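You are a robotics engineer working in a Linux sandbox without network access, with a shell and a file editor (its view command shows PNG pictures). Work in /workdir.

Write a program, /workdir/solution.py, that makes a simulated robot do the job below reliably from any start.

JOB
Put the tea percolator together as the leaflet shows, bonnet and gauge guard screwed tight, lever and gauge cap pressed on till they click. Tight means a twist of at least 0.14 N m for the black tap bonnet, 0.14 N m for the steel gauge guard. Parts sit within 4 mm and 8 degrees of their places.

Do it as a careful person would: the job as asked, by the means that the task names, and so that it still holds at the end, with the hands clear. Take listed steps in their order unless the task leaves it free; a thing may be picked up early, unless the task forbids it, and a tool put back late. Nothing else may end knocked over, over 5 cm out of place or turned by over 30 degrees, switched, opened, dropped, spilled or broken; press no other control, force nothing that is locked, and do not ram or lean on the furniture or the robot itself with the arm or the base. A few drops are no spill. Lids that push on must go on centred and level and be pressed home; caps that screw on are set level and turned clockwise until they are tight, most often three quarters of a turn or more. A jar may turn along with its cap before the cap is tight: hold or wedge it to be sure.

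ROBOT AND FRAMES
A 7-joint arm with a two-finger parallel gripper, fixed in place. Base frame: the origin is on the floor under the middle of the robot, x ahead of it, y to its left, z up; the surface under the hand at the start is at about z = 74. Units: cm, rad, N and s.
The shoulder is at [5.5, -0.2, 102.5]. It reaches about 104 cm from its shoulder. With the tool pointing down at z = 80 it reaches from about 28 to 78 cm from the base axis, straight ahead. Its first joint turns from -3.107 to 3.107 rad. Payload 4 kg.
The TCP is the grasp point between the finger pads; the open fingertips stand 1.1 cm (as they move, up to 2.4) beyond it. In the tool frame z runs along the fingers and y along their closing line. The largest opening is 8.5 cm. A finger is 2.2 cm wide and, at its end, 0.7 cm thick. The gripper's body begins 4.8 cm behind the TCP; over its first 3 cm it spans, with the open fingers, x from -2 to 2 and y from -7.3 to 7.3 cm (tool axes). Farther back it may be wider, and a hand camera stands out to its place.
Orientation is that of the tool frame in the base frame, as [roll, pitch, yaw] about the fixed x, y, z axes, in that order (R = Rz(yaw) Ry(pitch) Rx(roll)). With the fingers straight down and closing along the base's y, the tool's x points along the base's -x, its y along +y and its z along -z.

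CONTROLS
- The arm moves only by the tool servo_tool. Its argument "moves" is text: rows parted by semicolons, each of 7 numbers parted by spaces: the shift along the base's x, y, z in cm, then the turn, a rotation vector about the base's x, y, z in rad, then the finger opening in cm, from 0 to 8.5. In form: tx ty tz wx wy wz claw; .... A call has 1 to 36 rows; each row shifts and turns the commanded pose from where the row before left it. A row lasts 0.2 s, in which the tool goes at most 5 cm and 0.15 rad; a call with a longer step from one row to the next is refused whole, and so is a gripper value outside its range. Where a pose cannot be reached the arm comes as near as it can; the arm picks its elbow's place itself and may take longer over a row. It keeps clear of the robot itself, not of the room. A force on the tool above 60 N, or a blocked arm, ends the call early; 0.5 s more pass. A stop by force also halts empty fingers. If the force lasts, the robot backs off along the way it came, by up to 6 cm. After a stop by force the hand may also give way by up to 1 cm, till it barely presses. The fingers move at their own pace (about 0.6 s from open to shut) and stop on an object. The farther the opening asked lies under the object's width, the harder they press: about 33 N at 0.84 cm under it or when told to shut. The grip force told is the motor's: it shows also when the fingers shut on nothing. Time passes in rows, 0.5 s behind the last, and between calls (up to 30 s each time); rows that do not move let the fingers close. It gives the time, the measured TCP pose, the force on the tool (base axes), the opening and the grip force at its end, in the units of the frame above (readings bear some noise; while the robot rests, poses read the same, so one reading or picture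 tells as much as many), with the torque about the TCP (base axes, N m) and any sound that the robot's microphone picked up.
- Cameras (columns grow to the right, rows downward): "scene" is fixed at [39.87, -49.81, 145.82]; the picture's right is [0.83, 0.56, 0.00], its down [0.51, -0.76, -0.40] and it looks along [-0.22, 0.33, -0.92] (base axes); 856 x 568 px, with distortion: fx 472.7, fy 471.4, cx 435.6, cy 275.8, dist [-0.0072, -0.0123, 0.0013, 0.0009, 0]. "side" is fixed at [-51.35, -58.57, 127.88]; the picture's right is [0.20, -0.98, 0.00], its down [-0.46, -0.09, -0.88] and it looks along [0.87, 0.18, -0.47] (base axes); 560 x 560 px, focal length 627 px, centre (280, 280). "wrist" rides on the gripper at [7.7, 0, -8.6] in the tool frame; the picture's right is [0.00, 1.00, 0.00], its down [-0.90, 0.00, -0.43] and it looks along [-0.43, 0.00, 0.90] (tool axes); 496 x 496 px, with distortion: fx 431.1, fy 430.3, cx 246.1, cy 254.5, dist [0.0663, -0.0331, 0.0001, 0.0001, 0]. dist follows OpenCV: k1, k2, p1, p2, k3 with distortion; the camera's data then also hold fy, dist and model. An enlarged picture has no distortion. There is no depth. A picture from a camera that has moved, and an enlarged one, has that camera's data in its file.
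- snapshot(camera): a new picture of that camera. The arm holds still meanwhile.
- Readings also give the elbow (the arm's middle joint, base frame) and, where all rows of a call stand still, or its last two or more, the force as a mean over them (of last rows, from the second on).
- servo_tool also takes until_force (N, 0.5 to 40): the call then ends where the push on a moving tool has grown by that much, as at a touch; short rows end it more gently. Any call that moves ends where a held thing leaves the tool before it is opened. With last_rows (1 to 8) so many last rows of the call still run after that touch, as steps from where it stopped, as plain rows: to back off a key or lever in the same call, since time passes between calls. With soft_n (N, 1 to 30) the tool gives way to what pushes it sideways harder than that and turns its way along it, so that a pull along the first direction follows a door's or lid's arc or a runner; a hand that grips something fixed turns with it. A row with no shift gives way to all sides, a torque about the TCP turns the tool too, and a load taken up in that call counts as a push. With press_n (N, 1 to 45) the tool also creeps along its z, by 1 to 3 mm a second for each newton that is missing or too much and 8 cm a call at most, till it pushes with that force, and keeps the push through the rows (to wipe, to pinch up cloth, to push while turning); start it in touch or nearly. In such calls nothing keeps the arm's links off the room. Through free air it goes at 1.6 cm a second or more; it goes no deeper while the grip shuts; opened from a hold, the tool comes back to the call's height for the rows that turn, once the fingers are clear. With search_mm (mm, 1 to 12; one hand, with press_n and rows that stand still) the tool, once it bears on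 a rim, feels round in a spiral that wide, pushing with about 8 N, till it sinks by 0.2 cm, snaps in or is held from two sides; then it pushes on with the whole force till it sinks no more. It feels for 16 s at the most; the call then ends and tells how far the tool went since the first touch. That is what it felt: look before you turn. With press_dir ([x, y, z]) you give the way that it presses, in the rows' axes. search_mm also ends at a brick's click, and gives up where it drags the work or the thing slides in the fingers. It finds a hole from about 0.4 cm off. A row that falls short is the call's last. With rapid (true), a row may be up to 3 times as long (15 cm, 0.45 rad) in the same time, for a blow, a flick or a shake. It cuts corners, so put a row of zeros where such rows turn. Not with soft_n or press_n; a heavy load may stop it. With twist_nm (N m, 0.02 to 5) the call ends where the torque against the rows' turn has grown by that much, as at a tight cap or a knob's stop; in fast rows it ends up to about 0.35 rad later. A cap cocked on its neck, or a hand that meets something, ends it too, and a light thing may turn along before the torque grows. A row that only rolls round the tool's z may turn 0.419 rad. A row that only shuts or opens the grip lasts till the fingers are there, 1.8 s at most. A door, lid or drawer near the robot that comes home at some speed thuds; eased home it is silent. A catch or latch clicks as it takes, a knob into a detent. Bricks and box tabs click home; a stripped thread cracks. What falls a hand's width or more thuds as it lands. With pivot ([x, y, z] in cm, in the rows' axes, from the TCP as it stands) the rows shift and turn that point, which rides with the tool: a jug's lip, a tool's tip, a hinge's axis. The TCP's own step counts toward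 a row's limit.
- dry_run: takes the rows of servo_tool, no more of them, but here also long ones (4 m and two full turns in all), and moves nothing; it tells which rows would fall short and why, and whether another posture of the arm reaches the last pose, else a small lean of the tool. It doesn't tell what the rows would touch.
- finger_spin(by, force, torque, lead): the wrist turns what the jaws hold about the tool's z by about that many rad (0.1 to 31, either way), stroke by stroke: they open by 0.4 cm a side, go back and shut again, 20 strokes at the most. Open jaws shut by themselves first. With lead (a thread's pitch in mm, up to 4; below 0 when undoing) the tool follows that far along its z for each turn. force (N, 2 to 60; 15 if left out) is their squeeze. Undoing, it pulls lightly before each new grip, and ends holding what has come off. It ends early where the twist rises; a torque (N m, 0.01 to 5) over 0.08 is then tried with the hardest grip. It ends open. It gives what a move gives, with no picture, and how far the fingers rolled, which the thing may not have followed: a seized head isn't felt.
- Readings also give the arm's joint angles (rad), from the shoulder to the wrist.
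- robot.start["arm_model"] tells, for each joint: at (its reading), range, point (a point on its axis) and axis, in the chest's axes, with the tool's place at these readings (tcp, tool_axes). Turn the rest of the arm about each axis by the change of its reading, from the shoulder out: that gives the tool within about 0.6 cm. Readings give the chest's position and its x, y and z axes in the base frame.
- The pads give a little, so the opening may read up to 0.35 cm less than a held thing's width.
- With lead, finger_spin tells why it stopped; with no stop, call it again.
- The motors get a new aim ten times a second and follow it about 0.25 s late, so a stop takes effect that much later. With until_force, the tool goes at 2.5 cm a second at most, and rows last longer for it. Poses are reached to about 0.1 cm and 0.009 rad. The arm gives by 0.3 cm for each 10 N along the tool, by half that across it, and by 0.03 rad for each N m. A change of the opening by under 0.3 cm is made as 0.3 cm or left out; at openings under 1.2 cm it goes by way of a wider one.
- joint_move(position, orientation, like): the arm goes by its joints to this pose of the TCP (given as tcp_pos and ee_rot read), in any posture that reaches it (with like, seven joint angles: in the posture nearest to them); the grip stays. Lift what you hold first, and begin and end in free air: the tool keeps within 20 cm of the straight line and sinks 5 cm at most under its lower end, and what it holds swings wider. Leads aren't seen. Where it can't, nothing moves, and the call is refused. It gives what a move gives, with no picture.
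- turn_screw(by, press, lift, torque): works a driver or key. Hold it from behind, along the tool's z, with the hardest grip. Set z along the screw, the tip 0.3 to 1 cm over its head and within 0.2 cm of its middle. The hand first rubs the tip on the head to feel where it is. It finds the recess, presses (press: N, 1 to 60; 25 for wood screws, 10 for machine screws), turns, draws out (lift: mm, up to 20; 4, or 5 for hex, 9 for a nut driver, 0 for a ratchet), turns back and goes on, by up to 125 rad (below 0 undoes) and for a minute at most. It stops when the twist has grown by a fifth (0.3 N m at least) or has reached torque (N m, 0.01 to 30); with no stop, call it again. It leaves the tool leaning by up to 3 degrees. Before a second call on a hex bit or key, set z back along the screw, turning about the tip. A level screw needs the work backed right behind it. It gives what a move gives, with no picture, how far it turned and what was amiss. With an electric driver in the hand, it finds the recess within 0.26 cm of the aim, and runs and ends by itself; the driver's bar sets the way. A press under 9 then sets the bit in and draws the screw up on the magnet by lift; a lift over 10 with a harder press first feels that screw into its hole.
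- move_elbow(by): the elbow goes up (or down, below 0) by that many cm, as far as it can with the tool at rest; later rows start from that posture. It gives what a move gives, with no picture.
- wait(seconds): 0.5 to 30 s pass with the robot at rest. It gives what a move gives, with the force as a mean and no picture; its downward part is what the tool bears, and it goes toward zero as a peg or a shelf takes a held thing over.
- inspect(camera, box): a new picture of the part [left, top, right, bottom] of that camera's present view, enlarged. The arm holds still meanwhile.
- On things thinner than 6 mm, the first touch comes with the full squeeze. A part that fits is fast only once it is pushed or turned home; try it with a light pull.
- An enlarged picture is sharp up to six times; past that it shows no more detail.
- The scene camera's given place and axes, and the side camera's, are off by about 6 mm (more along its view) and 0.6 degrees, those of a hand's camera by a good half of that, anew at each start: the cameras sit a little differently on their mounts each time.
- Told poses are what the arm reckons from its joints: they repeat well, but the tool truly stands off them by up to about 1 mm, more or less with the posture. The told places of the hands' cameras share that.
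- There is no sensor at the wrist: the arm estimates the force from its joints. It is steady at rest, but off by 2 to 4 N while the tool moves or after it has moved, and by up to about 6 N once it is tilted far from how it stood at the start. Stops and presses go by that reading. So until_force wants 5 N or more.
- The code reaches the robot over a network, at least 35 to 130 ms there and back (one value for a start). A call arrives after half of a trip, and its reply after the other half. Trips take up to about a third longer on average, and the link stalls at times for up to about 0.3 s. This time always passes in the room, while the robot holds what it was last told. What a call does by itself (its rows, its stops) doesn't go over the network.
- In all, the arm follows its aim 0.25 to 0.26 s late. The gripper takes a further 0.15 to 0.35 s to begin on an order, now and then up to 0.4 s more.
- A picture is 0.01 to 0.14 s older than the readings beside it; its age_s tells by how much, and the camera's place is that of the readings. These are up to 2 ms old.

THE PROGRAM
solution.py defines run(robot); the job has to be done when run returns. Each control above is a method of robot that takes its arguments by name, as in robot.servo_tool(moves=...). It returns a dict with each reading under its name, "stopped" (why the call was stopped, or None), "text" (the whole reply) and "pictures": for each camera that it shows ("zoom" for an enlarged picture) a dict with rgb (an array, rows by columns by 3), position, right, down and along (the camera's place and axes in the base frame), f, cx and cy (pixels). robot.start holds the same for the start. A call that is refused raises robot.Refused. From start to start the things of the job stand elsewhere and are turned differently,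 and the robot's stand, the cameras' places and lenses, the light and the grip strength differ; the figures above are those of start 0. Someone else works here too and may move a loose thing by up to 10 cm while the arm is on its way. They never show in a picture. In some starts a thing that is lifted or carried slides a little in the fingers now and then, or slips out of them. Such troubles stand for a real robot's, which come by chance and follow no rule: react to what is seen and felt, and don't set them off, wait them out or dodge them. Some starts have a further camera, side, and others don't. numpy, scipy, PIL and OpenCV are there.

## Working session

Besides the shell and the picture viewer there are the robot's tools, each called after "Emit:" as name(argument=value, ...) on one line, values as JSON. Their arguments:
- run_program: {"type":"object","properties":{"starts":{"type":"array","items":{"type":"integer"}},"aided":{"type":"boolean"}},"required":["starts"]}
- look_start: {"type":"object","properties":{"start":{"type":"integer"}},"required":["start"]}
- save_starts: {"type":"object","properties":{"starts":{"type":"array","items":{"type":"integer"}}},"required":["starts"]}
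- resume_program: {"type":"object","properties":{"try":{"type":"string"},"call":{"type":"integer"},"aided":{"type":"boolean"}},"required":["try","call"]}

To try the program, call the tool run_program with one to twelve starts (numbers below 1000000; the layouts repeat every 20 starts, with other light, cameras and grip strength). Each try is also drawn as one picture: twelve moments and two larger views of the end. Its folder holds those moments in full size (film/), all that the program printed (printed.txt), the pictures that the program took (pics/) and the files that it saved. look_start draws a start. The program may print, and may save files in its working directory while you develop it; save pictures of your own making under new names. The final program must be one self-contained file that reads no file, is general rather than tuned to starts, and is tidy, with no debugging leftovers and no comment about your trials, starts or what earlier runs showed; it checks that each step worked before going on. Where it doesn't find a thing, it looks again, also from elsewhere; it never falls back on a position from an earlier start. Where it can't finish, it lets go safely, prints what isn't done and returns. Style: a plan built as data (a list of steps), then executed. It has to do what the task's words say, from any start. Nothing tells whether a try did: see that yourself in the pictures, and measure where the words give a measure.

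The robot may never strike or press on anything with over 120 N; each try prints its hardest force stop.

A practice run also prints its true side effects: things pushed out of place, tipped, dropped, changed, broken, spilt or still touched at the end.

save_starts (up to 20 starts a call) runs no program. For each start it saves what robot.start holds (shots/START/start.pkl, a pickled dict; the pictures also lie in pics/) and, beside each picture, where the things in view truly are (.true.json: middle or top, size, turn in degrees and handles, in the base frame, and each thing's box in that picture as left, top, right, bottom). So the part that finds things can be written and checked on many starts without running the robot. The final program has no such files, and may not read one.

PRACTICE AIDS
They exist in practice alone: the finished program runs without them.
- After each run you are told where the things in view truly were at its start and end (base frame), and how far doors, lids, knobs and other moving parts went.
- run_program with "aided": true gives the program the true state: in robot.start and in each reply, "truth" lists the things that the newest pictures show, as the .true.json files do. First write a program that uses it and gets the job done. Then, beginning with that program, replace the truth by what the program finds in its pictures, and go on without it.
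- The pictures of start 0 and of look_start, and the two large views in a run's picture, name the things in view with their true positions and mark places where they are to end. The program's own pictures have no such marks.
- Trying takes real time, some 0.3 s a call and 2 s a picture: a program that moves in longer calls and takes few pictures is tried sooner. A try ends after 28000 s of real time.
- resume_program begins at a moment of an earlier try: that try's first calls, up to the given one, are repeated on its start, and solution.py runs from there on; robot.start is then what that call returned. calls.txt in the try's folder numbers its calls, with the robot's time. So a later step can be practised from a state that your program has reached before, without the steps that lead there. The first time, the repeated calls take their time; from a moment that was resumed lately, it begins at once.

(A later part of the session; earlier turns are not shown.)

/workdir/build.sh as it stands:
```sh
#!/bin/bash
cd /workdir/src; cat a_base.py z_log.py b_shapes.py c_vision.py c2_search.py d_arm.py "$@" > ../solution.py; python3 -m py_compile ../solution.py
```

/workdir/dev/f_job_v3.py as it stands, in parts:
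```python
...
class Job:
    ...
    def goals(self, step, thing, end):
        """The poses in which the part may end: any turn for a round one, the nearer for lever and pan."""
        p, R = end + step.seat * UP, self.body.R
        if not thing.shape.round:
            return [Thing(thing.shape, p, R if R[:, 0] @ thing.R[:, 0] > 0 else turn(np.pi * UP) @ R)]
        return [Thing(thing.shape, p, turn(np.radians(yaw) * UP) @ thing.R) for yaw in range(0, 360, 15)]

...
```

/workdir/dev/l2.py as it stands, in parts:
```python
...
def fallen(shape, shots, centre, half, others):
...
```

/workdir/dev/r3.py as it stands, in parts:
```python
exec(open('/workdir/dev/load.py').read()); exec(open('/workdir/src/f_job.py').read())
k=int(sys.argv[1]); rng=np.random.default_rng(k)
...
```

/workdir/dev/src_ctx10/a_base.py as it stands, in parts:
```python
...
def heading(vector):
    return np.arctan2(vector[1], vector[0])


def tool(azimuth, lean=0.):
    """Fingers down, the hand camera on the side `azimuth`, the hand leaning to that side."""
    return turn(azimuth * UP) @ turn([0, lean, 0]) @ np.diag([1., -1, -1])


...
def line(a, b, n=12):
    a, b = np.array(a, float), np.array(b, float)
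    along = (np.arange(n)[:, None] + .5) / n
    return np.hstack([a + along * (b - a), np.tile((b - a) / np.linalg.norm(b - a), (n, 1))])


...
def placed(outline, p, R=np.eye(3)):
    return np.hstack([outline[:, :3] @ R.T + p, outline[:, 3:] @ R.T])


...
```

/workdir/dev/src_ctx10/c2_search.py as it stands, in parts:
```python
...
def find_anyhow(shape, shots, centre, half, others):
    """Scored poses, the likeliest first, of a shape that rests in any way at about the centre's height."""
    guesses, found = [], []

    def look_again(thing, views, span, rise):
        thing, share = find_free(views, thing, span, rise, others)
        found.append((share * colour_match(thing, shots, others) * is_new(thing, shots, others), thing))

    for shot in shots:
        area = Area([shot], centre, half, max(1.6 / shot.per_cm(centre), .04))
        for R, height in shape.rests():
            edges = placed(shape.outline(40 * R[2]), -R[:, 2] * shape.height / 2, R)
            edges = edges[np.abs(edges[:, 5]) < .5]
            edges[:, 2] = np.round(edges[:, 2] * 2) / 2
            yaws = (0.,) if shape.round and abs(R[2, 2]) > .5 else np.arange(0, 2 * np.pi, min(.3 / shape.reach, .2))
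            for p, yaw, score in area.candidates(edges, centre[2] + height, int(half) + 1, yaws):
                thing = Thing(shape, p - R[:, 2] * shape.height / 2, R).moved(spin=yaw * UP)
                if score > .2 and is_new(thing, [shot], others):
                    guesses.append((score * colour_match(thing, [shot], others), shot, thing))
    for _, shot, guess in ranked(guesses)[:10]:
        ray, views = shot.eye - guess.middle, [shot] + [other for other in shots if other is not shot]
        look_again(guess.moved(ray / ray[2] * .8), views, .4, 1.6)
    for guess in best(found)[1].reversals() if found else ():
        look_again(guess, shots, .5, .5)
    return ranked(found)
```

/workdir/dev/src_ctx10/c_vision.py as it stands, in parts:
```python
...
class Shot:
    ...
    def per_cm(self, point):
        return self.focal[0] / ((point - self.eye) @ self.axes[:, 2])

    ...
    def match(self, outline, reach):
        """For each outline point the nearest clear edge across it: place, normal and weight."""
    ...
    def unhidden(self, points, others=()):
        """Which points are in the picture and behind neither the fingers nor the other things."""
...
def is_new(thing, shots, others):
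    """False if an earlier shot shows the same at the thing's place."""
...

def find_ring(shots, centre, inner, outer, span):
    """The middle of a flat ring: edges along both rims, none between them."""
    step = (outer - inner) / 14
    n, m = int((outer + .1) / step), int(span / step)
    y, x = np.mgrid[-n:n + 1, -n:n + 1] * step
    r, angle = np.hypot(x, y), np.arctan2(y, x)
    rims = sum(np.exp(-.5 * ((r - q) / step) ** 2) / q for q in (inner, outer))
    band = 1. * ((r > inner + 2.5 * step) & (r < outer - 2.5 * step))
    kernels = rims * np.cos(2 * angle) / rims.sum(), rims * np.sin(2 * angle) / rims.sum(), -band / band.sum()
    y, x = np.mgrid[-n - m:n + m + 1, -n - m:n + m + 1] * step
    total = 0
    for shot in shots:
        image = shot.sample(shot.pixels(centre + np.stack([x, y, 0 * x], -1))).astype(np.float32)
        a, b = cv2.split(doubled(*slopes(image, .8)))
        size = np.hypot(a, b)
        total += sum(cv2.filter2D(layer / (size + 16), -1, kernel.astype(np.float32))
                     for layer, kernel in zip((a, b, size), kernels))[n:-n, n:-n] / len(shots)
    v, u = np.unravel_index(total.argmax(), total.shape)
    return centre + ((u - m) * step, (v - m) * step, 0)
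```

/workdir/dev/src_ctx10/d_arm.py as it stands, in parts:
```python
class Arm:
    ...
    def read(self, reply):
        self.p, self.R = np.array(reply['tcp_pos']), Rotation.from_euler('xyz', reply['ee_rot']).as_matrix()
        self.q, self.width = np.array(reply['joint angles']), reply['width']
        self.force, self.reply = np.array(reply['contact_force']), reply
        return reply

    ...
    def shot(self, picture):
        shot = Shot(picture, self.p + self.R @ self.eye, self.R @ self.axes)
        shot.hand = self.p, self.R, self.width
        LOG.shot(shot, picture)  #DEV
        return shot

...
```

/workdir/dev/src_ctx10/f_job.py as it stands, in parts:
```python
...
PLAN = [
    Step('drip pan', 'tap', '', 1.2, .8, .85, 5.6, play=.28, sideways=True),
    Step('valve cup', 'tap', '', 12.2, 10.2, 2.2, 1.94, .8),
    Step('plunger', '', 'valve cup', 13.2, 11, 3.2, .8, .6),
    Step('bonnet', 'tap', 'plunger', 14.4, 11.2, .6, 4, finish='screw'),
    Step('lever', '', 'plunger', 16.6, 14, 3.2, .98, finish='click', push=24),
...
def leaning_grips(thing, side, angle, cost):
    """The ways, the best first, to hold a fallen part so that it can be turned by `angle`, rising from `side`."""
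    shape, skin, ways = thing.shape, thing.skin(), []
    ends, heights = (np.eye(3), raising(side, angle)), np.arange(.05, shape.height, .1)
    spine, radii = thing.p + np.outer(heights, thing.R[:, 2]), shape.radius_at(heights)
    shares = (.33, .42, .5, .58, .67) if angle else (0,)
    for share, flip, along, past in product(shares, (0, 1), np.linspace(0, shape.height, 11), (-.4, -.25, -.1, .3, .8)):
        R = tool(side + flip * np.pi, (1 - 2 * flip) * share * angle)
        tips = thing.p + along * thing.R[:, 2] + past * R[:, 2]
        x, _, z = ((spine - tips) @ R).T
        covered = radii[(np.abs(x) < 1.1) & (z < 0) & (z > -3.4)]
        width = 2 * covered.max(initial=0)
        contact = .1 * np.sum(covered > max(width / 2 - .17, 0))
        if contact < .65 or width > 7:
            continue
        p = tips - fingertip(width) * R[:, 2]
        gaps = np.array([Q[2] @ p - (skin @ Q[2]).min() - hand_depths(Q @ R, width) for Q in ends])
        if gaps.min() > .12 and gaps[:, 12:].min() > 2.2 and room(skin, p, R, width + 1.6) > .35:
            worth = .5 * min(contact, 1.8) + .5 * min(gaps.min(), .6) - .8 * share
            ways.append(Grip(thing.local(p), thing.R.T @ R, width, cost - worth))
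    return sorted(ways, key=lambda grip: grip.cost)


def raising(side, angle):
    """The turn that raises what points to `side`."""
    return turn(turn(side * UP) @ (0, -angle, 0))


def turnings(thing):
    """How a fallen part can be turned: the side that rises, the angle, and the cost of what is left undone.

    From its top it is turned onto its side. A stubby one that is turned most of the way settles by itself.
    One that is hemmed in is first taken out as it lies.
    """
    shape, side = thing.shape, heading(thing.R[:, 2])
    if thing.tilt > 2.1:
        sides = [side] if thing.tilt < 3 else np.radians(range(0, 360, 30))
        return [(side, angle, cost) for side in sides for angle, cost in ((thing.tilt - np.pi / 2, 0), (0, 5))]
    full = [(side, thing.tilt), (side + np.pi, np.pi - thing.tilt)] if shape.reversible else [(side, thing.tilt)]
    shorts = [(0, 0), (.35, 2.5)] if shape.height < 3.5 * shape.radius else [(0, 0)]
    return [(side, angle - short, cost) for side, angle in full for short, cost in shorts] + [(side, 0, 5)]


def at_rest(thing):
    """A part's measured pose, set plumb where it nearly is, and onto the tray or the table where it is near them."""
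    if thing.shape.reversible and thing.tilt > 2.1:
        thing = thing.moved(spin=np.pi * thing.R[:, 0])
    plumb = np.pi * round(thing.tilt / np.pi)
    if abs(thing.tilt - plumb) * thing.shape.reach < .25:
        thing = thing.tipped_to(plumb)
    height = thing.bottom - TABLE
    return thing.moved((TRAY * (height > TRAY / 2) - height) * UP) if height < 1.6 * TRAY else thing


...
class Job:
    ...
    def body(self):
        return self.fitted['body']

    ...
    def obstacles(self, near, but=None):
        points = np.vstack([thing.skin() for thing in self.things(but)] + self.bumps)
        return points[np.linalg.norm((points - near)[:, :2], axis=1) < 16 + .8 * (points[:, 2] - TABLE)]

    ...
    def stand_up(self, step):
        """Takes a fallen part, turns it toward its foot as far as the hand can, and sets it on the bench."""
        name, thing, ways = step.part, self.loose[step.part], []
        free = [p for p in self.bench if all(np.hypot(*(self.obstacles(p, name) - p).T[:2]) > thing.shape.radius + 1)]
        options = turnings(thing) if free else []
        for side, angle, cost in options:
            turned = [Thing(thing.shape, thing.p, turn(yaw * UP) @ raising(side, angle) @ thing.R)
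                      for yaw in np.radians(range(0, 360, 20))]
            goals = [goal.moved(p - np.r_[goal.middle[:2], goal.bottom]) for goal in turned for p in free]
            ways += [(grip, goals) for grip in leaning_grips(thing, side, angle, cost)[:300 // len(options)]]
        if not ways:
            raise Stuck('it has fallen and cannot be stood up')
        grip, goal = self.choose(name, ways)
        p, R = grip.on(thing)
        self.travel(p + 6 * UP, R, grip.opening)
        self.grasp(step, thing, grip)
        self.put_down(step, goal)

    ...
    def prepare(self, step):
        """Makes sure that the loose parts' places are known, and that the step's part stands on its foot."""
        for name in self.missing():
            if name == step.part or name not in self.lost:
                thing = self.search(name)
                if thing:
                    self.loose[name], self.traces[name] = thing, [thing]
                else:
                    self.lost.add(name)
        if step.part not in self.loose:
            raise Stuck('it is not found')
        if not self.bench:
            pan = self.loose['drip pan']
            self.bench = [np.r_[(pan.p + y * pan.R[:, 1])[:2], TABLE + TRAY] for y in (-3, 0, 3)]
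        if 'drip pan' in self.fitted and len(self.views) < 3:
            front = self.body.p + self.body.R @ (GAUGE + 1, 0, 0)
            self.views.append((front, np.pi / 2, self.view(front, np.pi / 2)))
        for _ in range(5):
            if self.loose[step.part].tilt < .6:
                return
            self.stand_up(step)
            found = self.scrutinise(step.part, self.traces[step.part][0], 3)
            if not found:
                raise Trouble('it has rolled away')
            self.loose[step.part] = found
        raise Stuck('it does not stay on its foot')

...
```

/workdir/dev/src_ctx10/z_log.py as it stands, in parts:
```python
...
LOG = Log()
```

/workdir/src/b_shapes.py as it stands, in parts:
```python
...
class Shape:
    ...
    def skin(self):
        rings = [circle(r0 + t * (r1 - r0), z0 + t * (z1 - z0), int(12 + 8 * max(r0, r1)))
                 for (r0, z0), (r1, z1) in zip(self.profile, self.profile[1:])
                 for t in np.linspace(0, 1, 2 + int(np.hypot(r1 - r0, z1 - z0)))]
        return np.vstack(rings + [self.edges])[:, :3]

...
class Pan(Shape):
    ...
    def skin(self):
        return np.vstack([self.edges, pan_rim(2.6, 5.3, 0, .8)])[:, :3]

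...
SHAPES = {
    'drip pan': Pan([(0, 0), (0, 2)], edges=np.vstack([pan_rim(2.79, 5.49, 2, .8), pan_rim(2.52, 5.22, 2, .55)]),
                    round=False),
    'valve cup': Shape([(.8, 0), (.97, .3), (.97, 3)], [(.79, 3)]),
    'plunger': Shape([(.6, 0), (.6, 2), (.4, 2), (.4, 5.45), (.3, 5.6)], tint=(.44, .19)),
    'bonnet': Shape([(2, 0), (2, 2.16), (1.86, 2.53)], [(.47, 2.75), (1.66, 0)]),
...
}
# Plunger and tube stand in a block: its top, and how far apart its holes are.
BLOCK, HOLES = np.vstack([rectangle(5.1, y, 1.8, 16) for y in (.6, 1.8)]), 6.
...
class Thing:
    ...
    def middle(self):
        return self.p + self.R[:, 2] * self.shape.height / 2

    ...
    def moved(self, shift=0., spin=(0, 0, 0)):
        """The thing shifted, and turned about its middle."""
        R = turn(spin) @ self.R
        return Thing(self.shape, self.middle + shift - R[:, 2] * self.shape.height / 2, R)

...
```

```bash
cd /workdir; python3 - <<'E'
p='src/b_shapes.py'; s=open(p).read()
s=s.replace('''# Plunger and tube stand''','''SLATS = np.vstack([line((-1.5, y, 0), (1.5, y, 0), 3) for y in np.linspace(-4, 4, 11)])
# Plunger and tube stand''')
open(p,'w').write(s)

p='src/c_vision.py'; s=open(p).read()
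s=s.replace('''def find_ring(''','''def shows_face(thing, shot, others):
    """False for a pan that shows no slats though it is upright, or shows some though it is overturned."""
    if not isinstance(thing.shape, Pan):
        return True
    upright = thing.tilt < np.pi / 2
    slats = placed(SLATS, thing.p + 2 * upright * thing.R[:, 2], thing.R)
    weights = shot.match(slats, .5 * shot.per_cm(thing.middle))[2][shot.unhidden(slats[:, :3], others)]
    return len(weights) > 8 and (weights.mean() > .65) == upright


def find_ring(''')
open(p,'w').write(s)

p='src/c2_search.py'; s=open(p).read()
s=s.replace("if score > .2 and is_new(thing, [shot], others):","if score > .2 and is_new(thing, [shot], others) and shows_face(thing, shot, others):")
open(p,'w').write(s)

p='src/f_job.py'; s=open(p).read()
old=s[s.index("    shape, skin, ways = thing.shape, thing.skin(), []"):s.index("        x, _, z = ((spine - tips) @ R).T")]
new='''    (spine, radii), skin, ways = thing.shape.spine(), thing.skin(), []
    spine, ends = thing.p + spine @ thing.R.T, (np.eye(3), raising(side, angle))
    shares, spots = (.33, .42, .5, .58, .67) if angle else (0,), np.linspace(spine[0], spine[-1], 11)
    for share, flip, spot, past in product(shares, (0, 1), spots, (-.4, -.25, -.1, .3, .8)):
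        R = tool(side + flip * np.pi, (1 - 2 * flip) * share * angle)
        tips = spot + past * R[:, 2]
'''
s=s.replace(old,new)
s=s.replace('''    From its top it is turned onto its side. A stubby one that is turned most of the way settles by itself.
    One that is hemmed in is first taken out as it lies.
    """
    shape, side = thing.shape, heading(thing.R[:, 2])
''','''    From its top it is turned onto its side. A stubby one that is turned most of the way settles by itself,
    and so does the pan once it is raised past the vertical. One that is hemmed in is first taken out as it lies.
    """
    shape, side = thing.shape, heading(thing.R[:, 2])
    if isinstance(shape, Pan):
        return [(heading(end * thing.R[:, 1]), angle, cost) for end in (1, -1) for angle, cost in ((1.9, 0), (0, 5))]
''')
s=s.replace('''def at_rest(thing):''','''def set_on(thing, p):
    """The thing moved to rest on p. A pan that leans is set back so far that it comes to lie there."""
    lurch = 4.9 * thing.R[:, 2] * isinstance(thing.shape, Pan)
    return thing.moved(p - np.r_[(thing.middle - lurch)[:2], thing.bottom])


def at_rest(thing):''')
s=s.replace('''        free = [p for p in self.bench if all(np.hypot(*(self.obstacles(p, name) - p).T[:2]) > thing.shape.radius + 1)]
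''','''        bench = self.bench[:1] if thing.shape.squat else self.bench
        free = [p for p in bench if all(np.hypot(*(self.obstacles(p, name) - p).T[:2]) > thing.shape.radius + 1)]
''')
s=s.replace("goals = [goal.moved(p - np.r_[goal.middle[:2], goal.bottom]) for goal in turned for p in free]","goals = [set_on(goal, p) for goal in turned for p in free]")
s=s.replace("for y in (-3, 0, 3)]","for y in (0, -3, 3)]")
open(p,'w').write(s)
E
python3 dev/w1.py 2>&1 | head -12; ./build.sh f_job.py; sed -n 50,62p runs/053_start249/log.txt | cut -c1-250
```

```text
(63, 67, 71) 3.141592653589793 [0.42, 0.21, 0.13]
    [(0.5, 178, [-1.25, 3.76, -0.39]), (0.09, 180, [0.78, 2.56, -0.42])] 11
(88, 92, 96) 3.141592653589793 [0.24, 0.26, 0.32]
    [(0.87, 178, [-0.04, 0.06, -0.0]), (0.8, 178, [-0.04, 0.02, 0.02]), (0.79, 178, [-0.04, 0.02, 0.02]), (0.58, 179, [-0.21, -0.25, -0.15])] 14
(144, 148, 152) 3.141592653589793 [0.51, 0.28, 0.26]
    [(0.73, 179, [-0.0, 0.07, 0.09]), (0.72, 179, [-0.0, 0.07, 0.09]), (0.72, 179, [-0.0, 0.06, 0.1]), (0.53, 177, [3.78, 0.02, 0.34])] 16
(47,) 0.0 [0.99]
    [(0.97, 2, [-0.05, 0.02, -0.14]), (0.66, 1, [-0.56, -0.51, -0.15]), (0.64, 9, [1.57, 1.81, 2.84]), (0.56, 6, [-1.34, -1.54, 2.44])] 1
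(49,) 0.0 [0.99]
    [(0.97, 1, [-0.01, 0.03, -0.06]), (0.76, 1, [1.86, 2.15, -0.12]), (0.67, 1, [3.2, 3.64, -0.13]), (0.62, 1, [-1.87, -2.07, -0.16])] 5
(109,) 3.141592653589793 [0.38]
    [(0.96, 180, [-0.03, 0.04, 0.03]), (0.63, 179, [0.83, -3.81, -0.63]), (0.62, 180, [3.65, 1.08, 0.32]), (0.57, 179, [-3.67, -1.04, 0.05])] 5
examine drip pan [ 17.887 -51.578  74.381] [-0.036 -0.074 -0.019] 138.339 0.94 1 err [-0.01  0.02 -0.02] tilt 0
   #50 servo 8 {'until_force': 10} [ 15.25 -54.58  77.3 ] err [-0.02 -0.06 -0.04] [ 0.002 -0.    -0.003] F [0.4, -1.5, 0.4] M [0.22, 0.17, 0.23] w 7.23 0.1 q [-1.33  0.96  0.29  1.3  -0.41  1.08  2.58] t 82.3
examine drip pan [ 17.867 -51.593  74.329] [-0.02  -0.015 -0.052] 138.283 0.88 1 err [-0.03  0.01 -0.07] tilt 0
   #52 servo 5  [ 15.29 -54.61  77.36] err [ 0.02 -0.09  0.02] [ 0.001  0.002 -0.002] F [-0.2, -0.6, -0.3] M [0.15, 0.09, 0.3] w 5.6 34.0 q [-1.33  0.96  0.29  1.3  -0.41  1.08  2.58] t 84.4 | None ['mean force: [0.01, -0.93, -0.03]']
   #53 servo 2 {'until_force': 15} [ 15.22 -54.6   80.37] err [-0.05 -0.08  0.03] [ 0.     0.001 -0.003] F [1.0, -0.4, -3.1] M [0.12, 0.04, 0.22] w 5.6 34.5 q [-1.33  0.91  0.3   1.28 -0.39  1.13  2.56] t 86.1
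   #54 servo 7  [ 15.16 -54.64 104.95] err [-0.06 -0.04 -0.03] [-0.005  0.003 -0.003] F [1.0, -1.1, -0.5] M [0.13, 0.29, 0.23] w 4.67 0.2 q [-1.35  0.71  0.33  0.84 -0.32  1.74  2.42] t 88.2 | stopped in row 7: the held thing left the tool []
TROUBLE it has slipped out # 54
   #55 servo 4  [ 15.16 -54.64 104.95] err [0. 0. 0.] [ 0.001 -0.001 -0.   ] F [1.0, -1.1, -0.4] M [0.14, 0.29, 0.22] w 4.67 0.0 q [-1.35  0.71  0.33  0.84 -0.32  1.74  2.42] t 89.5 | None ['mean force: [0.98, -1.05, -0.34]']
   #56 servo 4  [ 15.16 -54.64 104.95] err [0. 0. 0.] [ 0.001 -0.001 -0.   ] F [0.9, -1.1, -0.3] M [0.13, 0.29, 0.23] w 7.2 0.0 q [-1.35  0.71  0.33  0.84 -0.32  1.74  2.42] t 91.5 | None ['mean force: [0.99, -1.06, -0.32]']
   #57 servo 1  [ 15.14 -54.67 108.97] err [-0.02 -0.03  0.02] [0. 0. 0.] F [0.5, 0.1, -0.1] M [-0.02, 0.2, 0.13] w 7.2 0.0 q [-1.37  0.72  0.32  0.68 -0.33  1.88  2.38] t 92.3
STEP drip pan 1 real 158.041
   #59 servo 14  [ 28.81 -29.71 109.1 ] err [-0.01 -0.01  0.04] [-0.007 -0.001  0.002] F [0.1, 0.4, 0.2] M [0.01, 0.12, 0.0] w 8.48 0.1 q [-0.84 -0.16  0.06  1.96  0.02  0.9  -0.01] t 96.3
body 0.779 0.874 0.278 0.873 [ 35.55  -36.922  74.002] 135.215
```

```bash
cd /workdir; cat > src/e_flip.py <<'E'


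del PLAN[2:]
_missing = Job.missing
ALL = list(SHAPES)
Job.missing = lambda self: [n for n in ALL if n not in self.loose and n not in self.fitted]
E
cat > src/e_flip2.py <<'E'


_prepare = Job.prepare
def prepare(self, step):
    if not hasattr(self, 'flipped') and step.part == 'drip pan':
        _prepare(self, step)
        self.flipped = True
        rng = np.random.default_rng(int(abs(self.body.p[0] * 1e4)))
        pan = self.loose['drip pan']
        self.loose['drip pan'] = pan.moved(spin=np.pi * pan.R[:, 0])
        bench, choose = self.bench, self.choose
        k = rng.integers(18)
        def pick(name, ways):
            for j in range(18):
                try:
                    return choose(name, [(g, [goals[(k + 7 * j) % 18]]) for g, goals in ways if g.cost < 3])
                except Stuck:
                    pass
        self.choose = pick
        try:
            self.stand_up(step)
        finally:
            del self.choose
        self.fallen.add('drip pan')
        print('FLIPPED #', LOG.n)
    _prepare(self, step)
Job.prepare = prepare
E
./build.sh f_job.py e_flip.py
```

```text
(no output)
```

Emit:
run_program(starts=[249], aided=true)

```text
start 249: the program ran to its end; ended at 167 s after 113 calls; force stops 0; side effects: none; picture: runs/054_start249/film.png
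truly, at the start (base frame, cm): tea percolator middle [30.7, -32.1, 85.2], turned -135.0 degrees; white valve cup middle [28.8, -55.2, 75.9], turned -132.0 degrees; brass plunger middle [9.4, -39.4, 77.2], turned -132.0 degrees; orange gauge seal middle [15.1, -70.2, 75.2], turned -132.0 degrees; clear gauge tube middle [5.4, -43.8, 78.7], turned -132.0 degrees; steel riser stem middle [-1.7, -52.3, 80.8], turned -132.0 degrees; steel tea basket middle [68.1, -13.0, 76.4], turned -84.0 degrees; steel basket cover middle [57.1, -25.4, 75.7], turned -135.0 degrees; percolator lid middle [49.8, -8.0, 76.8], turned -135.0 degrees; grey drip pan middle [17.9, -51.6, 75.4], turned -132.0 degrees; black tap bonnet middle [23.4, -60.5, 75.8], turned -132.0 degrees; red tap lever middle [19.2, -65.5, 77.5], turned -132.0 degrees; steel gauge guard middle [7.1, -54.0, 78.9], turned -132.0 degrees; blue gauge cap middle [2.6, -59.0, 75.9], turned -132.0 degrees; teal parts tray middle [12.8, -54.4, 75.1], turned -132.0 degrees
truly, at the end (base frame, cm): tea percolator middle [30.7, -32.1, 85.2], turned -135.0 degrees; white valve cup middle [23.0, -24.4, 85.7], turned -133.0 degrees; brass plunger middle [9.4, -39.4, 77.2], turned -132.0 degrees; orange gauge seal middle [15.1, -70.2, 75.2], turned -132.0 degrees; clear gauge tube middle [5.4, -43.8, 78.7], turned -132.0 degrees; steel riser stem middle [-1.7, -52.3, 80.8], turned -132.0 degrees; steel tea basket middle [68.1, -13.0, 76.4], turned -84.0 degrees; steel basket cover middle [57.1, -25.4, 75.7], turned -135.0 degrees; percolator lid middle [49.8, -8.0, 76.8], turned -135.0 degrees; grey drip pan middle [23.1, -24.4, 75.8], turned -135.0 degrees; black tap bonnet middle [23.4, -60.5, 75.8], turned -132.0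 degrees; red tap lever middle [19.2, -65.5, 77.5], turned -132.0 degrees; steel gauge guard middle [7.1, -54.0, 78.9], turned -132.0 degrees; blue gauge cap middle [2.6, -59.0, 75.9], turned -132.0 degrees; teal parts tray middle [12.8, -54.4, 75.1], turned -132.0 degrees
real 102 calls 113 q3 0.50 jumps 0
```

```bash
cd /workdir; sed -i 's/del PLAN\[2:\]/del PLAN[1:]/' src/e_flip.py; ./build.sh f_job.py e_flip.py e_flip2.py
```

```text
(no output)
```

Emit:
run_program(starts=[240,241,242,245], aided=true)

```text
start 240: the program ran to its end; ended at 256 s after 111 calls; force stops 0; side effects: none; picture: runs/055_start240/film.png
truly, at the start (base frame, cm): tea percolator middle [30.8, -31.8, 85.2], turned -135.0 degrees; white valve cup middle [28.6, -55.0, 75.9], turned -134.0 degrees; brass plunger middle [9.9, -38.5, 77.2], turned -134.0 degrees; orange gauge seal middle [14.4, -69.5, 75.2], turned -134.0 degrees; clear gauge tube middle [5.7, -42.8, 78.7], turned -134.0 degrees; steel riser stem middle [-1.7, -51.0, 80.8], turned -134.0 degrees; steel tea basket middle [66.9, -15.4, 76.4], turned -135.0 degrees; steel basket cover middle [57.0, -25.3, 75.7], turned -135.0 degrees; percolator lid middle [49.6, -8.0, 76.8], turned -135.0 degrees; grey drip pan middle [17.9, -51.0, 75.4], turned -134.0 degrees; black tap bonnet middle [23.1, -60.1, 75.8], turned -134.0 degrees; red tap lever middle [18.7, -64.9, 77.5], turned -134.0 degrees; steel gauge guard middle [7.0, -53.0, 78.9], turned -134.0 degrees; blue gauge cap middle [2.4, -57.9, 75.9], turned -134.0 degrees
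truly, at the end (base frame, cm): tea percolator middle [30.8, -31.8, 85.2], turned -135.0 degrees; white valve cup middle [28.6, -55.0, 75.9], turned -134.0 degrees; brass plunger middle [9.9, -38.5, 77.2], turned -134.0 degrees; orange gauge seal middle [14.4, -69.5, 75.2], turned -134.0 degrees; clear gauge tube middle [5.7, -42.8, 78.7], turned -134.0 degrees; steel riser stem middle [-1.7, -51.0, 80.8], turned -134.0 degrees; steel tea basket middle [66.9, -15.4, 76.4], turned -135.0 degrees; steel basket cover middle [57.0, -25.3, 75.7], turned -135.0 degrees; percolator lid middle [49.6, -8.0, 76.8], turned -135.0 degrees; grey drip pan middle [23.2, -24.0, 75.8], turned -135.0 degrees; black tap bonnet middle [23.1, -60.1, 75.8], turned -134.0 degrees; red tap lever middle [18.7, -64.9, 77.5], turned -134.0 degrees; steel gauge guard middle [7.0, -53.0, 78.9], turned -134.0 degrees; blue gauge cap middle [2.4, -57.9, 75.9], turned -134.0 degrees; teal parts tray middle [12.7, -53.6, 75.1], turned -134.0 degrees
drip pan: the arm is stopped on its way; trying again
SLID drip pan [-0.16  0.   -0.24] [-0.04 -0.1  -0.06] 0 # 53
real 174 calls 111 q3 1.09 jumps 0

start 241: the program ran to its end; ended at 231 s after 105 calls; force stops 0; side effects: none; picture: runs/055_start241/film.png
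truly, at the start (base frame, cm): tea percolator middle [39.5, 9.0, 85.2], turned -90.0 degrees; white valve cup middle [54.5, -9.0, 75.9], turned -90.0 degrees; brass plunger middle [29.5, -10.0, 77.2], turned -90.0 degrees; orange gauge seal middle [54.2, -29.3, 75.2], turned -90.0 degrees; clear gauge tube middle [29.5, -16.0, 78.7], turned -90.0 degrees; steel riser stem middle [29.8, -27.0, 80.8], turned -90.0 degrees; steel tea basket middle [52.5, 44.0, 76.4], turned -90.0 degrees; steel basket cover middle [52.5, 30.0, 75.7], turned -90.0 degrees; percolator lid middle [35.0, 37.0, 76.8], turned -90.0 degrees; grey drip pan middle [44.0, -13.5, 75.4], turned -90.0 degrees; black tap bonnet middle [54.0, -16.5, 75.8], turned -90.0 degrees; red tap lever middle [54.2, -23.0, 77.5], turned -90.0 degrees; steel gauge guard middle [37.5, -22.5, 78.9], turned -90.0 degrees; blue gauge cap middle [37.5, -29.2, 75.9], turned -90.0 degrees; teal parts tray middle [42.0, 37.0, 74.7], turned -90.0 degrees
truly, at the end (base frame, cm): tea percolator middle [39.4, 9.0, 85.2], turned -90.0 degrees; white valve cup middle [54.5, -9.0, 75.9], turned -90.0 degrees; brass plunger middle [29.5, -10.0, 77.2], turned -90.0 degrees; orange gauge seal middle [54.2, -29.3, 75.2], turned -90.0 degrees; clear gauge tube middle [29.5, -16.0, 78.7], turned -90.0 degrees; steel riser stem middle [29.8, -27.0, 80.8], turned -90.0 degrees; steel tea basket middle [52.5, 44.0, 76.4], turned -90.0 degrees; steel basket cover middle [52.5, 30.0, 75.7], turned -90.0 degrees; percolator lid middle [35.0, 37.0, 76.8], turned -90.0 degrees; grey drip pan middle [44.2, -11.0, 75.4], turned -85.0 degrees; black tap bonnet middle [54.0, -16.5, 75.8], turned -90.0 degrees; red tap lever middle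 [54.2, -23.0, 77.5], turned -90.0 degrees; steel gauge guard middle [37.5, -22.5, 78.9], turned -90.0 degrees; blue gauge cap middle [37.5, -29.2, 75.9], turned -90.0 degrees; teal parts tray middle [42.0, -19.0, 75.1], turned -90.0 degrees; teal parts tray middle [42.0, 37.0, 74.7], turned -90.0 degrees
SLID drip pan [-0.62 -0.    0.19] [0.04 0.04 0.03] 109 # 47
FLIPPED # 51
drip pan: the hand cannot get at it. Not done: drip pan
real 171 calls 105 q3 0.85 jumps 0 drip pan [-15.8  20.   -0.4] tilt 0 yaw 5.0 age 0;

start 242: the program ran to its end; ended at 258 s after 131 calls; force stops 0; side effects: none; picture: runs/055_start242/film.png
truly, at the start (base frame, cm): tea percolator middle [38.6, -40.4, 85.2], turned -132.0 degrees; white valve cup middle [35.7, -62.6, 75.9], turned -135.0 degrees; brass plunger middle [17.3, -45.6, 77.2], turned -135.0 degrees; orange gauge seal middle [21.2, -76.7, 75.2], turned -135.0 degrees; clear gauge tube middle [13.1, -49.8, 78.7], turned -135.0 degrees; steel riser stem middle [5.5, -57.8, 80.8], turned -135.0 degrees; steel tea basket middle [75.6, -20.9, 76.4], turned 51.0 degrees; steel basket cover middle [65.1, -32.1, 75.7], turned 25.0 degrees; percolator lid middle [56.7, -14.2, 76.8], turned -134.0 degrees; grey drip pan middle [25.1, -58.3, 75.4], turned -135.0 degrees; black tap bonnet middle [30.1, -67.5, 75.8], turned -135.0 degrees; red tap lever middle [25.6, -72.3, 77.5], turned -135.0 degrees; steel gauge guard middle [14.2, -60.1, 78.9], turned -135.0 degrees; blue gauge cap middle [9.4, -64.8, 75.9], turned -135.0 degrees; teal parts tray middle [61.7, -19.0, 74.7], turned -134.0 degrees
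truly, at the end (base frame, cm): tea percolator middle [38.6, -40.4, 85.2], turned -132.0 degrees; white valve cup middle [35.7, -62.6, 75.9], turned -135.0 degrees; brass plunger middle [17.3, -45.6, 77.2], turned -135.0 degrees; orange gauge seal middle [21.2, -76.7, 75.2], turned -135.0 degrees; clear gauge tube middle [13.1, -49.8, 78.7], turned -135.0 degrees; steel riser stem middle [5.5, -57.8, 80.8], turned -135.0 degrees; steel tea basket middle [75.6, -20.9, 76.4], turned 51.0 degrees; steel basket cover middle [65.1, -32.1, 75.7], turned 25.0 degrees; percolator lid middle [56.7, -14.2, 76.8], turned -134.0 degrees; grey drip pan middle [30.5, -32.9, 75.8], turned -132.0 degrees; black tap bonnet middle [30.1, -67.5, 75.8], turned -135.0 degrees; red tap lever middle [25.6, -72.3, 77.5], turned -135.0 degrees; steel gauge guard middle [14.2, -60.1, 78.9], turned -135.0 degrees; blue gauge cap middle [9.4, -64.8, 75.9], turned -135.0 degrees; teal parts tray middle [19.8, -60.8, 75.1], turned -135.0 degrees
SLID drip pan [-0.67  0.    0.21] [ 0.    0.03 -0.01] 109 # 48
FLIPPED # 52
real 184 calls 131 q3 1.14 jumps 1

start 245: the program ran to its end; ended at 269 s after 131 calls; force stops 0; side effects: none; picture: runs/055_start245/film.png
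truly, at the start (base frame, cm): tea percolator middle [39.5, -1.0, 85.2], turned -90.0 degrees; white valve cup middle [54.9, -18.9, 75.9], turned -90.0 degrees; brass plunger middle [29.9, -19.8, 77.2], turned -90.0 degrees; orange gauge seal middle [54.5, -39.2, 75.2], turned -90.0 degrees; clear gauge tube middle [29.9, -25.8, 78.7], turned -90.0 degrees; steel riser stem middle [30.2, -36.8, 80.8], turned -90.0 degrees; steel tea basket middle [53.0, 33.9, 76.4], turned -90.0 degrees; steel basket cover middle [53.8, 21.4, 75.7], turned -143.0 degrees; percolator lid middle [35.5, 26.9, 76.8], turned -90.0 degrees; grey drip pan middle [44.4, -23.3, 75.4], turned -90.0 degrees; black tap bonnet middle [54.4, -26.4, 75.8], turned -90.0 degrees; red tap lever middle [54.6, -32.9, 77.5], turned -90.0 degrees; steel gauge guard middle [37.9, -32.3, 78.9], turned -90.0 degrees; blue gauge cap middle [37.8, -39.0, 75.9], turned -90.0 degrees; teal parts tray middle [42.4, -28.8, 75.1], turned -90.0 degrees
truly, at the end (base frame, cm): tea percolator middle [39.5, -1.0, 85.2], turned -90.0 degrees; white valve cup middle [54.9, -18.9, 75.9], turned -90.0 degrees; brass plunger middle [29.9, -19.8, 77.2], turned -90.0 degrees; orange gauge seal middle [54.5, -39.2, 75.2], turned -90.0 degrees; clear gauge tube middle [29.9, -25.8, 78.7], turned -90.0 degrees; steel riser stem middle [30.2, -36.8, 80.8], turned -90.0 degrees; steel tea basket middle [53.0, 33.9, 76.4], turned -90.0 degrees; steel basket cover middle [53.8, 21.4, 75.7], turned -143.0 degrees; percolator lid middle [35.5, 26.9, 76.8], turned -90.0 degrees; grey drip pan middle [28.5, -1.0, 75.8], turned 90.0 degrees; black tap bonnet middle [54.4, -26.4, 75.8], turned -90.0 degrees; red tap lever middle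 [54.6, -32.9, 77.5], turned -90.0 degrees; steel gauge guard middle [37.9, -32.3, 78.9], turned -90.0 degrees; blue gauge cap middle [37.8, -39.0, 75.9], turned -90.0 degrees; teal parts tray middle [42.4, -28.8, 75.1], turned -90.0 degrees; teal parts tray middle [42.5, 26.9, 74.7], turned -90.0 degrees
SLID drip pan [-0.48  0.    0.13] [ 0.07  0.01 -0.02] 109 # 48
FLIPPED # 52
SLID drip pan [-0.49  0.    0.16] [-0.01  0.02  0.07] 71 # 78
real 188 calls 131 q3 1.50 jumps 0
```

```bash
cd /workdir/runs; for s in 240 241 242 245; do echo == $s; grep -n -E "STEP|TROUBLE|examine|choose|in hand|touch|released|close|wide|JUMP|MOVED|stopped" 055_start$s/log.txt | cut -c1-330 | sed -E 's/err \[[^]]*\] \[[^]]*\] F/F/'; done
```

```text
== 240
4:STEP drip pan 0 real 5.232
31:choose drip pan -0.515 [-0.   -0.2  -0.78] 5.6 (-134, -36) (166, 73) 1.112 0.2
36:examine drip pan [ 18.246 -50.512  76.339] [ 0.369  0.396 -0.061] 136.328 0.709 1 err [ 0.35  0.49 -0.06] tilt 0
41:   #47 servo 5  [ 15.01 -49.85  87.66] F [-0.2, 0.8, -1.2] M [0.26, 0.36, 0.56] w 5.59 38.5 q [-0.7   1.46  1.01  0.77  0.06  1.88 -2.01] t 91.0 | stopped in row 5: the arm was blocked (forearm on something outside) ['the forearm leant on something, up to 23 N', 'stops so far: 1'
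42:TROUBLE the arm is stopped on its way # 47
48:in hand drip pan [-0.158  0.001 -0.235] 0.0 0.881 true offset [-0.035 -0.096 -0.061] 0 w 5.59 39.1
49:   #54 servo 15 {'until_force': 6} [ 17.8  -51.05  77.27] F [-1.5, 2.7, 0.8] M [-0.31, -0.38, -0.14] w 5.59 38.3 q [-1.43  1.16  0.37  1.04 -0.7   1.57 -0.44] t 111.7 | stopped in row 13: the force on the tool changed by as much as was asked ['stops so far: 1']
55:STEP drip pan 1 real 109.319
67:close drip pan True [(0.87, 0), (0.87, 0), (0.87, 0), (0.63, 1), (0.62, 1), (0.57, 1)] [ 17.976 -50.844  75.353] err [-0.02  0.06 -0.05] tilt 0
75:choose drip pan 0.0 [ 0.    -3.938  2.96 ] 5.6 (47, 10) (45, 10) 1.089 0.707
88:examine drip pan [ 17.951 -50.879  74.391] [-0.025 -0.035 -0.009] -43.589 0.945 1 err [-0.05  0.02 -0.01] tilt 0
91:examine drip pan [ 17.927 -50.902  74.313] [-0.024 -0.023 -0.078] -43.55 0.844 1 err [-0.07 -0.   -0.09] tilt 0
97:in hand drip pan [-0.047  0.001  0.074] 0.4 0.85 true offset [-0.014  0.01   0.055] 0 w 5.59 43.5
101:   #100 servo 5 {'until_force': 6} [ 20.32 -26.81  77.7 ] F [0.3, 2.4, -0.5] M [-0.26, 0.13, 0.17] w 5.59 43.3 q [-1.04  0.57  0.28  2.26 -0.67  0.51  2.67] t 241.3 | stopped in row 4: the force on the tool changed by as much as was asked ['stops so far: 1']
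102:touch drip pan [ 0.058 -0.029  0.813] 0.8
109:examine drip pan [ 23.168 -23.966  74.8  ] [0.072 0.011 0.   ] -45.187 0.938 1 err [-0.03  0.03  0.  ] tilt 0
110:examine drip pan [ 23.171 -23.972  74.828] [ 0.004 -0.006  0.027] -45.109 0.786 1 err [-0.03  0.03  0.03] tilt 0
111:released drip pan 0.081 0.786
== 241
4:STEP drip pan 0 real 5.495
31:choose drip pan -0.515 [-0.    0.2  -0.78] 5.6 (-90, -36) (-150, 73) 1.138 0.193
35:examine drip pan [ 43.945 -13.032  76.393] [ 0.085  0.28  -0.007] -0.079 0.634 1 err [-0.06  0.47 -0.01] tilt 0
41:in hand drip pan [-0.624 -0.     0.194] 0.0 0.763 true offset [0.036 0.038 0.03 ] 109 w 5.6 34.4
42:   #48 servo 13 {'until_force': 6} [ 41.42 -14.86  79.56] F [0.1, -0.3, 0.5] M [-0.11, -0.04, -0.08] w 5.6 34.6 q [ 0.22  1.37  0.51  1.13  0.2   1.78 -2.5 ] t 100.0 | stopped in row 13: the force on the tool changed by as much as was asked ['the forearm leant on something, up to
45:MOVED grey drip pan [41.4, -14.9, 79.4] 30.0 128 #50 -> [42.9, -13.7, 75.4] 33.0 180 #51
56:close drip pan True [(0.88, 179), (0.88, 179), (0.86, 179), (0.42, 175), (0.4, 180), (0.38, 178)] [ 42.896 -13.748  75.553] err [-0.   -0.05  0.15] tilt 180
57:choose drip pan -0.554 [ 0.     1.202 -0.659] 5.6 (33, -36) (93, 73) 1.116 0.705
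63:examine drip pan [ 42.947 -13.798  76.421] [ 0.051 -0.05   0.021] 123.556 0.354 1 err [ 0.05 -0.1   0.02] tilt 180
69:in hand drip pan [-0.099  0.     0.026] -0.001 0.443 true offset [-0.021  0.014 -0.058] 71 w 5.6 29.1
70:   #76 servo 14 {'until_force': 6} [ 43.77 -10.43  80.53] F [2.6, 0.9, 0.9] M [0.2, 0.4, 0.15] w 5.6 28.9 q [-0.9   1.25 -0.2   1.35 -0.56  1.62  2.67] t 172.6 | stopped in row 12: the force on the tool changed by as much as was asked []
73:MOVED grey drip pan [43.8, -10.1, 79.5] -87.0 55 #78 -> [44.2, -11.0, 75.4] -85.0 0 #79
84:close drip pan True [(0.93, 1), (0.92, 1), (0.84, 1), (0.68, 1), (0.61, 1), (0.54, 1)] [ 44.155 -10.999  75.381] err [-0.05  0.   -0.02] tilt 0
== 242
4:STEP drip pan 0 real 4.991
31:choose drip pan -0.515 [ 0.   -0.2  -0.78] 5.6 (-135, -36) (-75, 73) 1.096 0.636
36:examine drip pan [ 25.282 -57.95   76.432] [0.199 0.294 0.032] 135.153 0.578 1 err [0.18 0.35 0.03] tilt 0
42:in hand drip pan [-0.669  0.005  0.209] 0.001 0.608 true offset [ 0.004  0.029 -0.007] 109 w 5.6 39.3
43:   #49 servo 12 {'until_force': 6} [ 25.78 -61.12  79.54] F [4.9, 0.2, 1.8] M [0.22, 0.46, -0.73] w 5.6 39.6 q [-0.68  1.32  0.72  2.13 -0.12 -1.31 -0.76] t 89.3 | stopped in row 12: the force on the tool changed by as much as was asked []
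46:MOVED grey drip pan [25.9, -61.1, 79.3] 105.0 128 #51 -> [25.3, -59.5, 75.4] 105.0 180 #52
57:close drip pan True [(0.76, 178), (0.75, 178), (0.75, 178), (0.55, 179), (0.44, 179), (0.38, 178)] [ 25.227 -59.482  75.403] err [-0.07  0.02  0.  ] tilt 180
58:choose drip pan -0.582 [ 0.     1.666 -0.191] 5.6 (-74, 54) (146, -54) 1.198 0.569
64:examine drip pan [ 25.285 -59.58   76.449] [ 0.058 -0.098  0.049] -164.678 0.942 1 err [-0.01 -0.08  0.05] tilt 180
70:in hand drip pan [ 0.096 -0.001  0.09 ] -0.0 0.831 true offset [0.069 0.011 0.069] 71 w 5.6 39.5
71:   #77 servo 14 {'until_force': 6} [ 27.52 -59.81  81.15] F [5.2, 0.0, 1.3] M [0.02, 0.68, -0.2] w 5.6 39.6 q [-2.19  1.34 -1.14  1.81 -1.07 -0.2  -0.71] t 161.4 | stopped in row 12: the force on the tool changed by as much as was asked []
74:MOVED grey drip pan [28.0, -60.1, 79.6] 146.0 59 #79 -> [26.4, -59.0, 75.4] 146.0 0 #80
78:JUMP [ 28.907 -60.865  94.257] [ 27.94 -59.22 102.3 ] [-1.45   1.164 -0.56   0.105  0.031  2.049 -1.344]
88:close drip pan True [(0.93, 0), (0.92, 0), (0.92, 0), (0.63, 0), (0.6, 1), (0.58, 5)] [ 26.313 -59.005  75.316] err [-0.09 -0.   -0.08] tilt 0
96:choose drip pan 0.0 [ 0.    -3.938  2.96 ] 5.6 (-34, 10) (48, 10) 1.166 0.707
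109:examine drip pan [ 26.358 -59.026  74.397] [ 0.046 -0.021 -0.003] -124.038 0.754 1 err [-0.04 -0.03 -0.  ] tilt 0
112:examine drip pan [ 26.35  -59.012  74.347] [-0.009  0.014 -0.05 ] -123.966 0.738 1 err [-0.05 -0.01 -0.05] tilt 0
118:in hand drip pan [-0.026  0.     0.048] 0.481 0.867 true offset [0.081 0.009 0.054] 0 w 5.6 39.0
122:   #120 servo 5 {'until_force': 6} [ 27.89 -35.87  77.79] F [-0.1, -0.3, 0.8] M [0.06, 0.06, -0.08] w 5.6 39.4 q [-1.32  0.72 -0.25  1.87  0.    0.64  1.95] t 247.9 | stopped in row 5: the force on the tool changed by as much as was asked []
123:touch drip pan [-0.032  0.023  0.807] 0.8
130:examine drip pan [ 30.505 -33.006  74.8  ] [-0.026 -0.032  0.   ] -42.099 0.854 1 err [ 0.01 -0.11  0.  ] tilt 0
131:examine drip pan [ 30.518 -32.997  74.803] [0.013 0.009 0.003] -42.09 0.74 1 err [ 0.02 -0.1   0.  ] tilt 0
132:released drip pan 0.027 0.74
== 245
4:STEP drip pan 0 real 5.208
31:choose drip pan -0.515 [-0.    0.2  -0.78] 5.6 (-90, -36) (90, 73) 1.149 0.697
36:examine drip pan [ 44.371 -23.506  76.42 ] [ 0.014 -0.242  0.02 ] -0.268 0.554 1 err [-0.03 -0.21  0.02] tilt 0
42:in hand drip pan [-0.482  0.001  0.132] -0.001 0.593 true offset [ 0.07   0.011 -0.017] 109 w 5.59 34.6
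43:   #49 servo 13 {'until_force': 6} [ 44.27 -20.27  79.47] F [-1.4, -3.6, -1.5] M [0.25, -0.41, -0.21] w 5.59 34.7 q [-1.06  1.39 -0.34  1.01 -0.42  1.78  2.51] t 96.8 | stopped in row 13: the force on the tool changed by as much as was asked []
46:MOVED grey drip pan [44.3, -20.3, 79.3] -90.0 128 #51 -> [44.3, -21.0, 75.4] -88.0 180 #52
57:close drip pan True [(0.89, 179), (0.88, 180), (0.87, 180), (0.52, 176), (0.48, 178), (0.47, 177)] [ 44.249 -20.984  75.359] err [-0.05  0.02 -0.04] tilt 180
58:choose drip pan -0.554 [-0.     1.202 -0.659] 5.6 (-88, -36) (-148, 73) 1.15 0.701
66:examine drip pan [ 44.202 -20.768  76.457] [-0.047  0.216  0.057] 2.41 0.553 1 err [-0.1   0.23  0.06] tilt 180
72:in hand drip pan [-0.488  0.003  0.162] 0.001 0.678 true offset [-0.015  0.017  0.074] 71 w 5.59 34.3
73:   #79 servo 13 {'until_force': 6} [ 42.2  -24.48  80.46] F [-4.2, -2.0, -3.4] M [-0.5, 0.18, -0.19] w 5.59 34.1 q [ 0.1   1.38  0.56  1.09  0.3   1.69 -2.38] t 167.3 | stopped in row 13: the force on the tool changed by as much as was asked []
76:MOVED grey drip pan [41.9, -24.6, 79.4] 32.0 54 #81 -> [42.9, -24.0, 75.4] 32.0 0 #82
87:close drip pan True [(0.97, 1), (0.97, 1), (0.96, 1), (0.62, 1), (0.61, 0), (0.6, 1)] [ 42.944 -23.948  75.335] err [ 0.04  0.05 -0.06] tilt 0
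95:choose drip pan 0.0 [0.    5.002 3.043] 5.6 (-148, 18) (-90, 18) 1.095 0.713
108:examine drip pan [ 42.936 -23.958  74.378] [-0.007 -0.01  -0.022] -57.794 0.824 1 err [ 0.04  0.04 -0.02] tilt 0
111:examine drip pan [ 42.933 -23.964  74.389] [-0.003 -0.006  0.011] -58.053 0.755 1 err [ 0.03  0.04 -0.01] tilt 0
117:in hand drip pan [ 0.03  -0.     0.004] 0.247 0.73 true offset [ 0.07   0.011 -0.017] 0 w 5.59 34.5
121:   #120 servo 6 {'until_force': 6} [28.53  4.03 77.86] F [-1.3, 1.3, -0.1] M [-0.37, -0.4, 0.11] w 5.59 34.6 q [ 0.97  0.6   0.6   2.47 -0.15  0.3  -1.87] t 257.7 | stopped in row 5: the force on the tool changed by as much as was asked []
122:touch drip pan [-0.009 -0.004  0.803] 0.8
129:examine drip pan [28.519 -1.258 74.801] [-0.003 -0.279  0.001] 0.44 0.693 1 err [ 0.02 -0.26  0.  ] tilt 0
130:examine drip pan [28.519 -0.944 74.87 ] [-0.     0.314  0.07 ] 0.423 0.787 1 err [0.02 0.06 0.07] tilt 0
131:released drip pan 0.079 0.787
```

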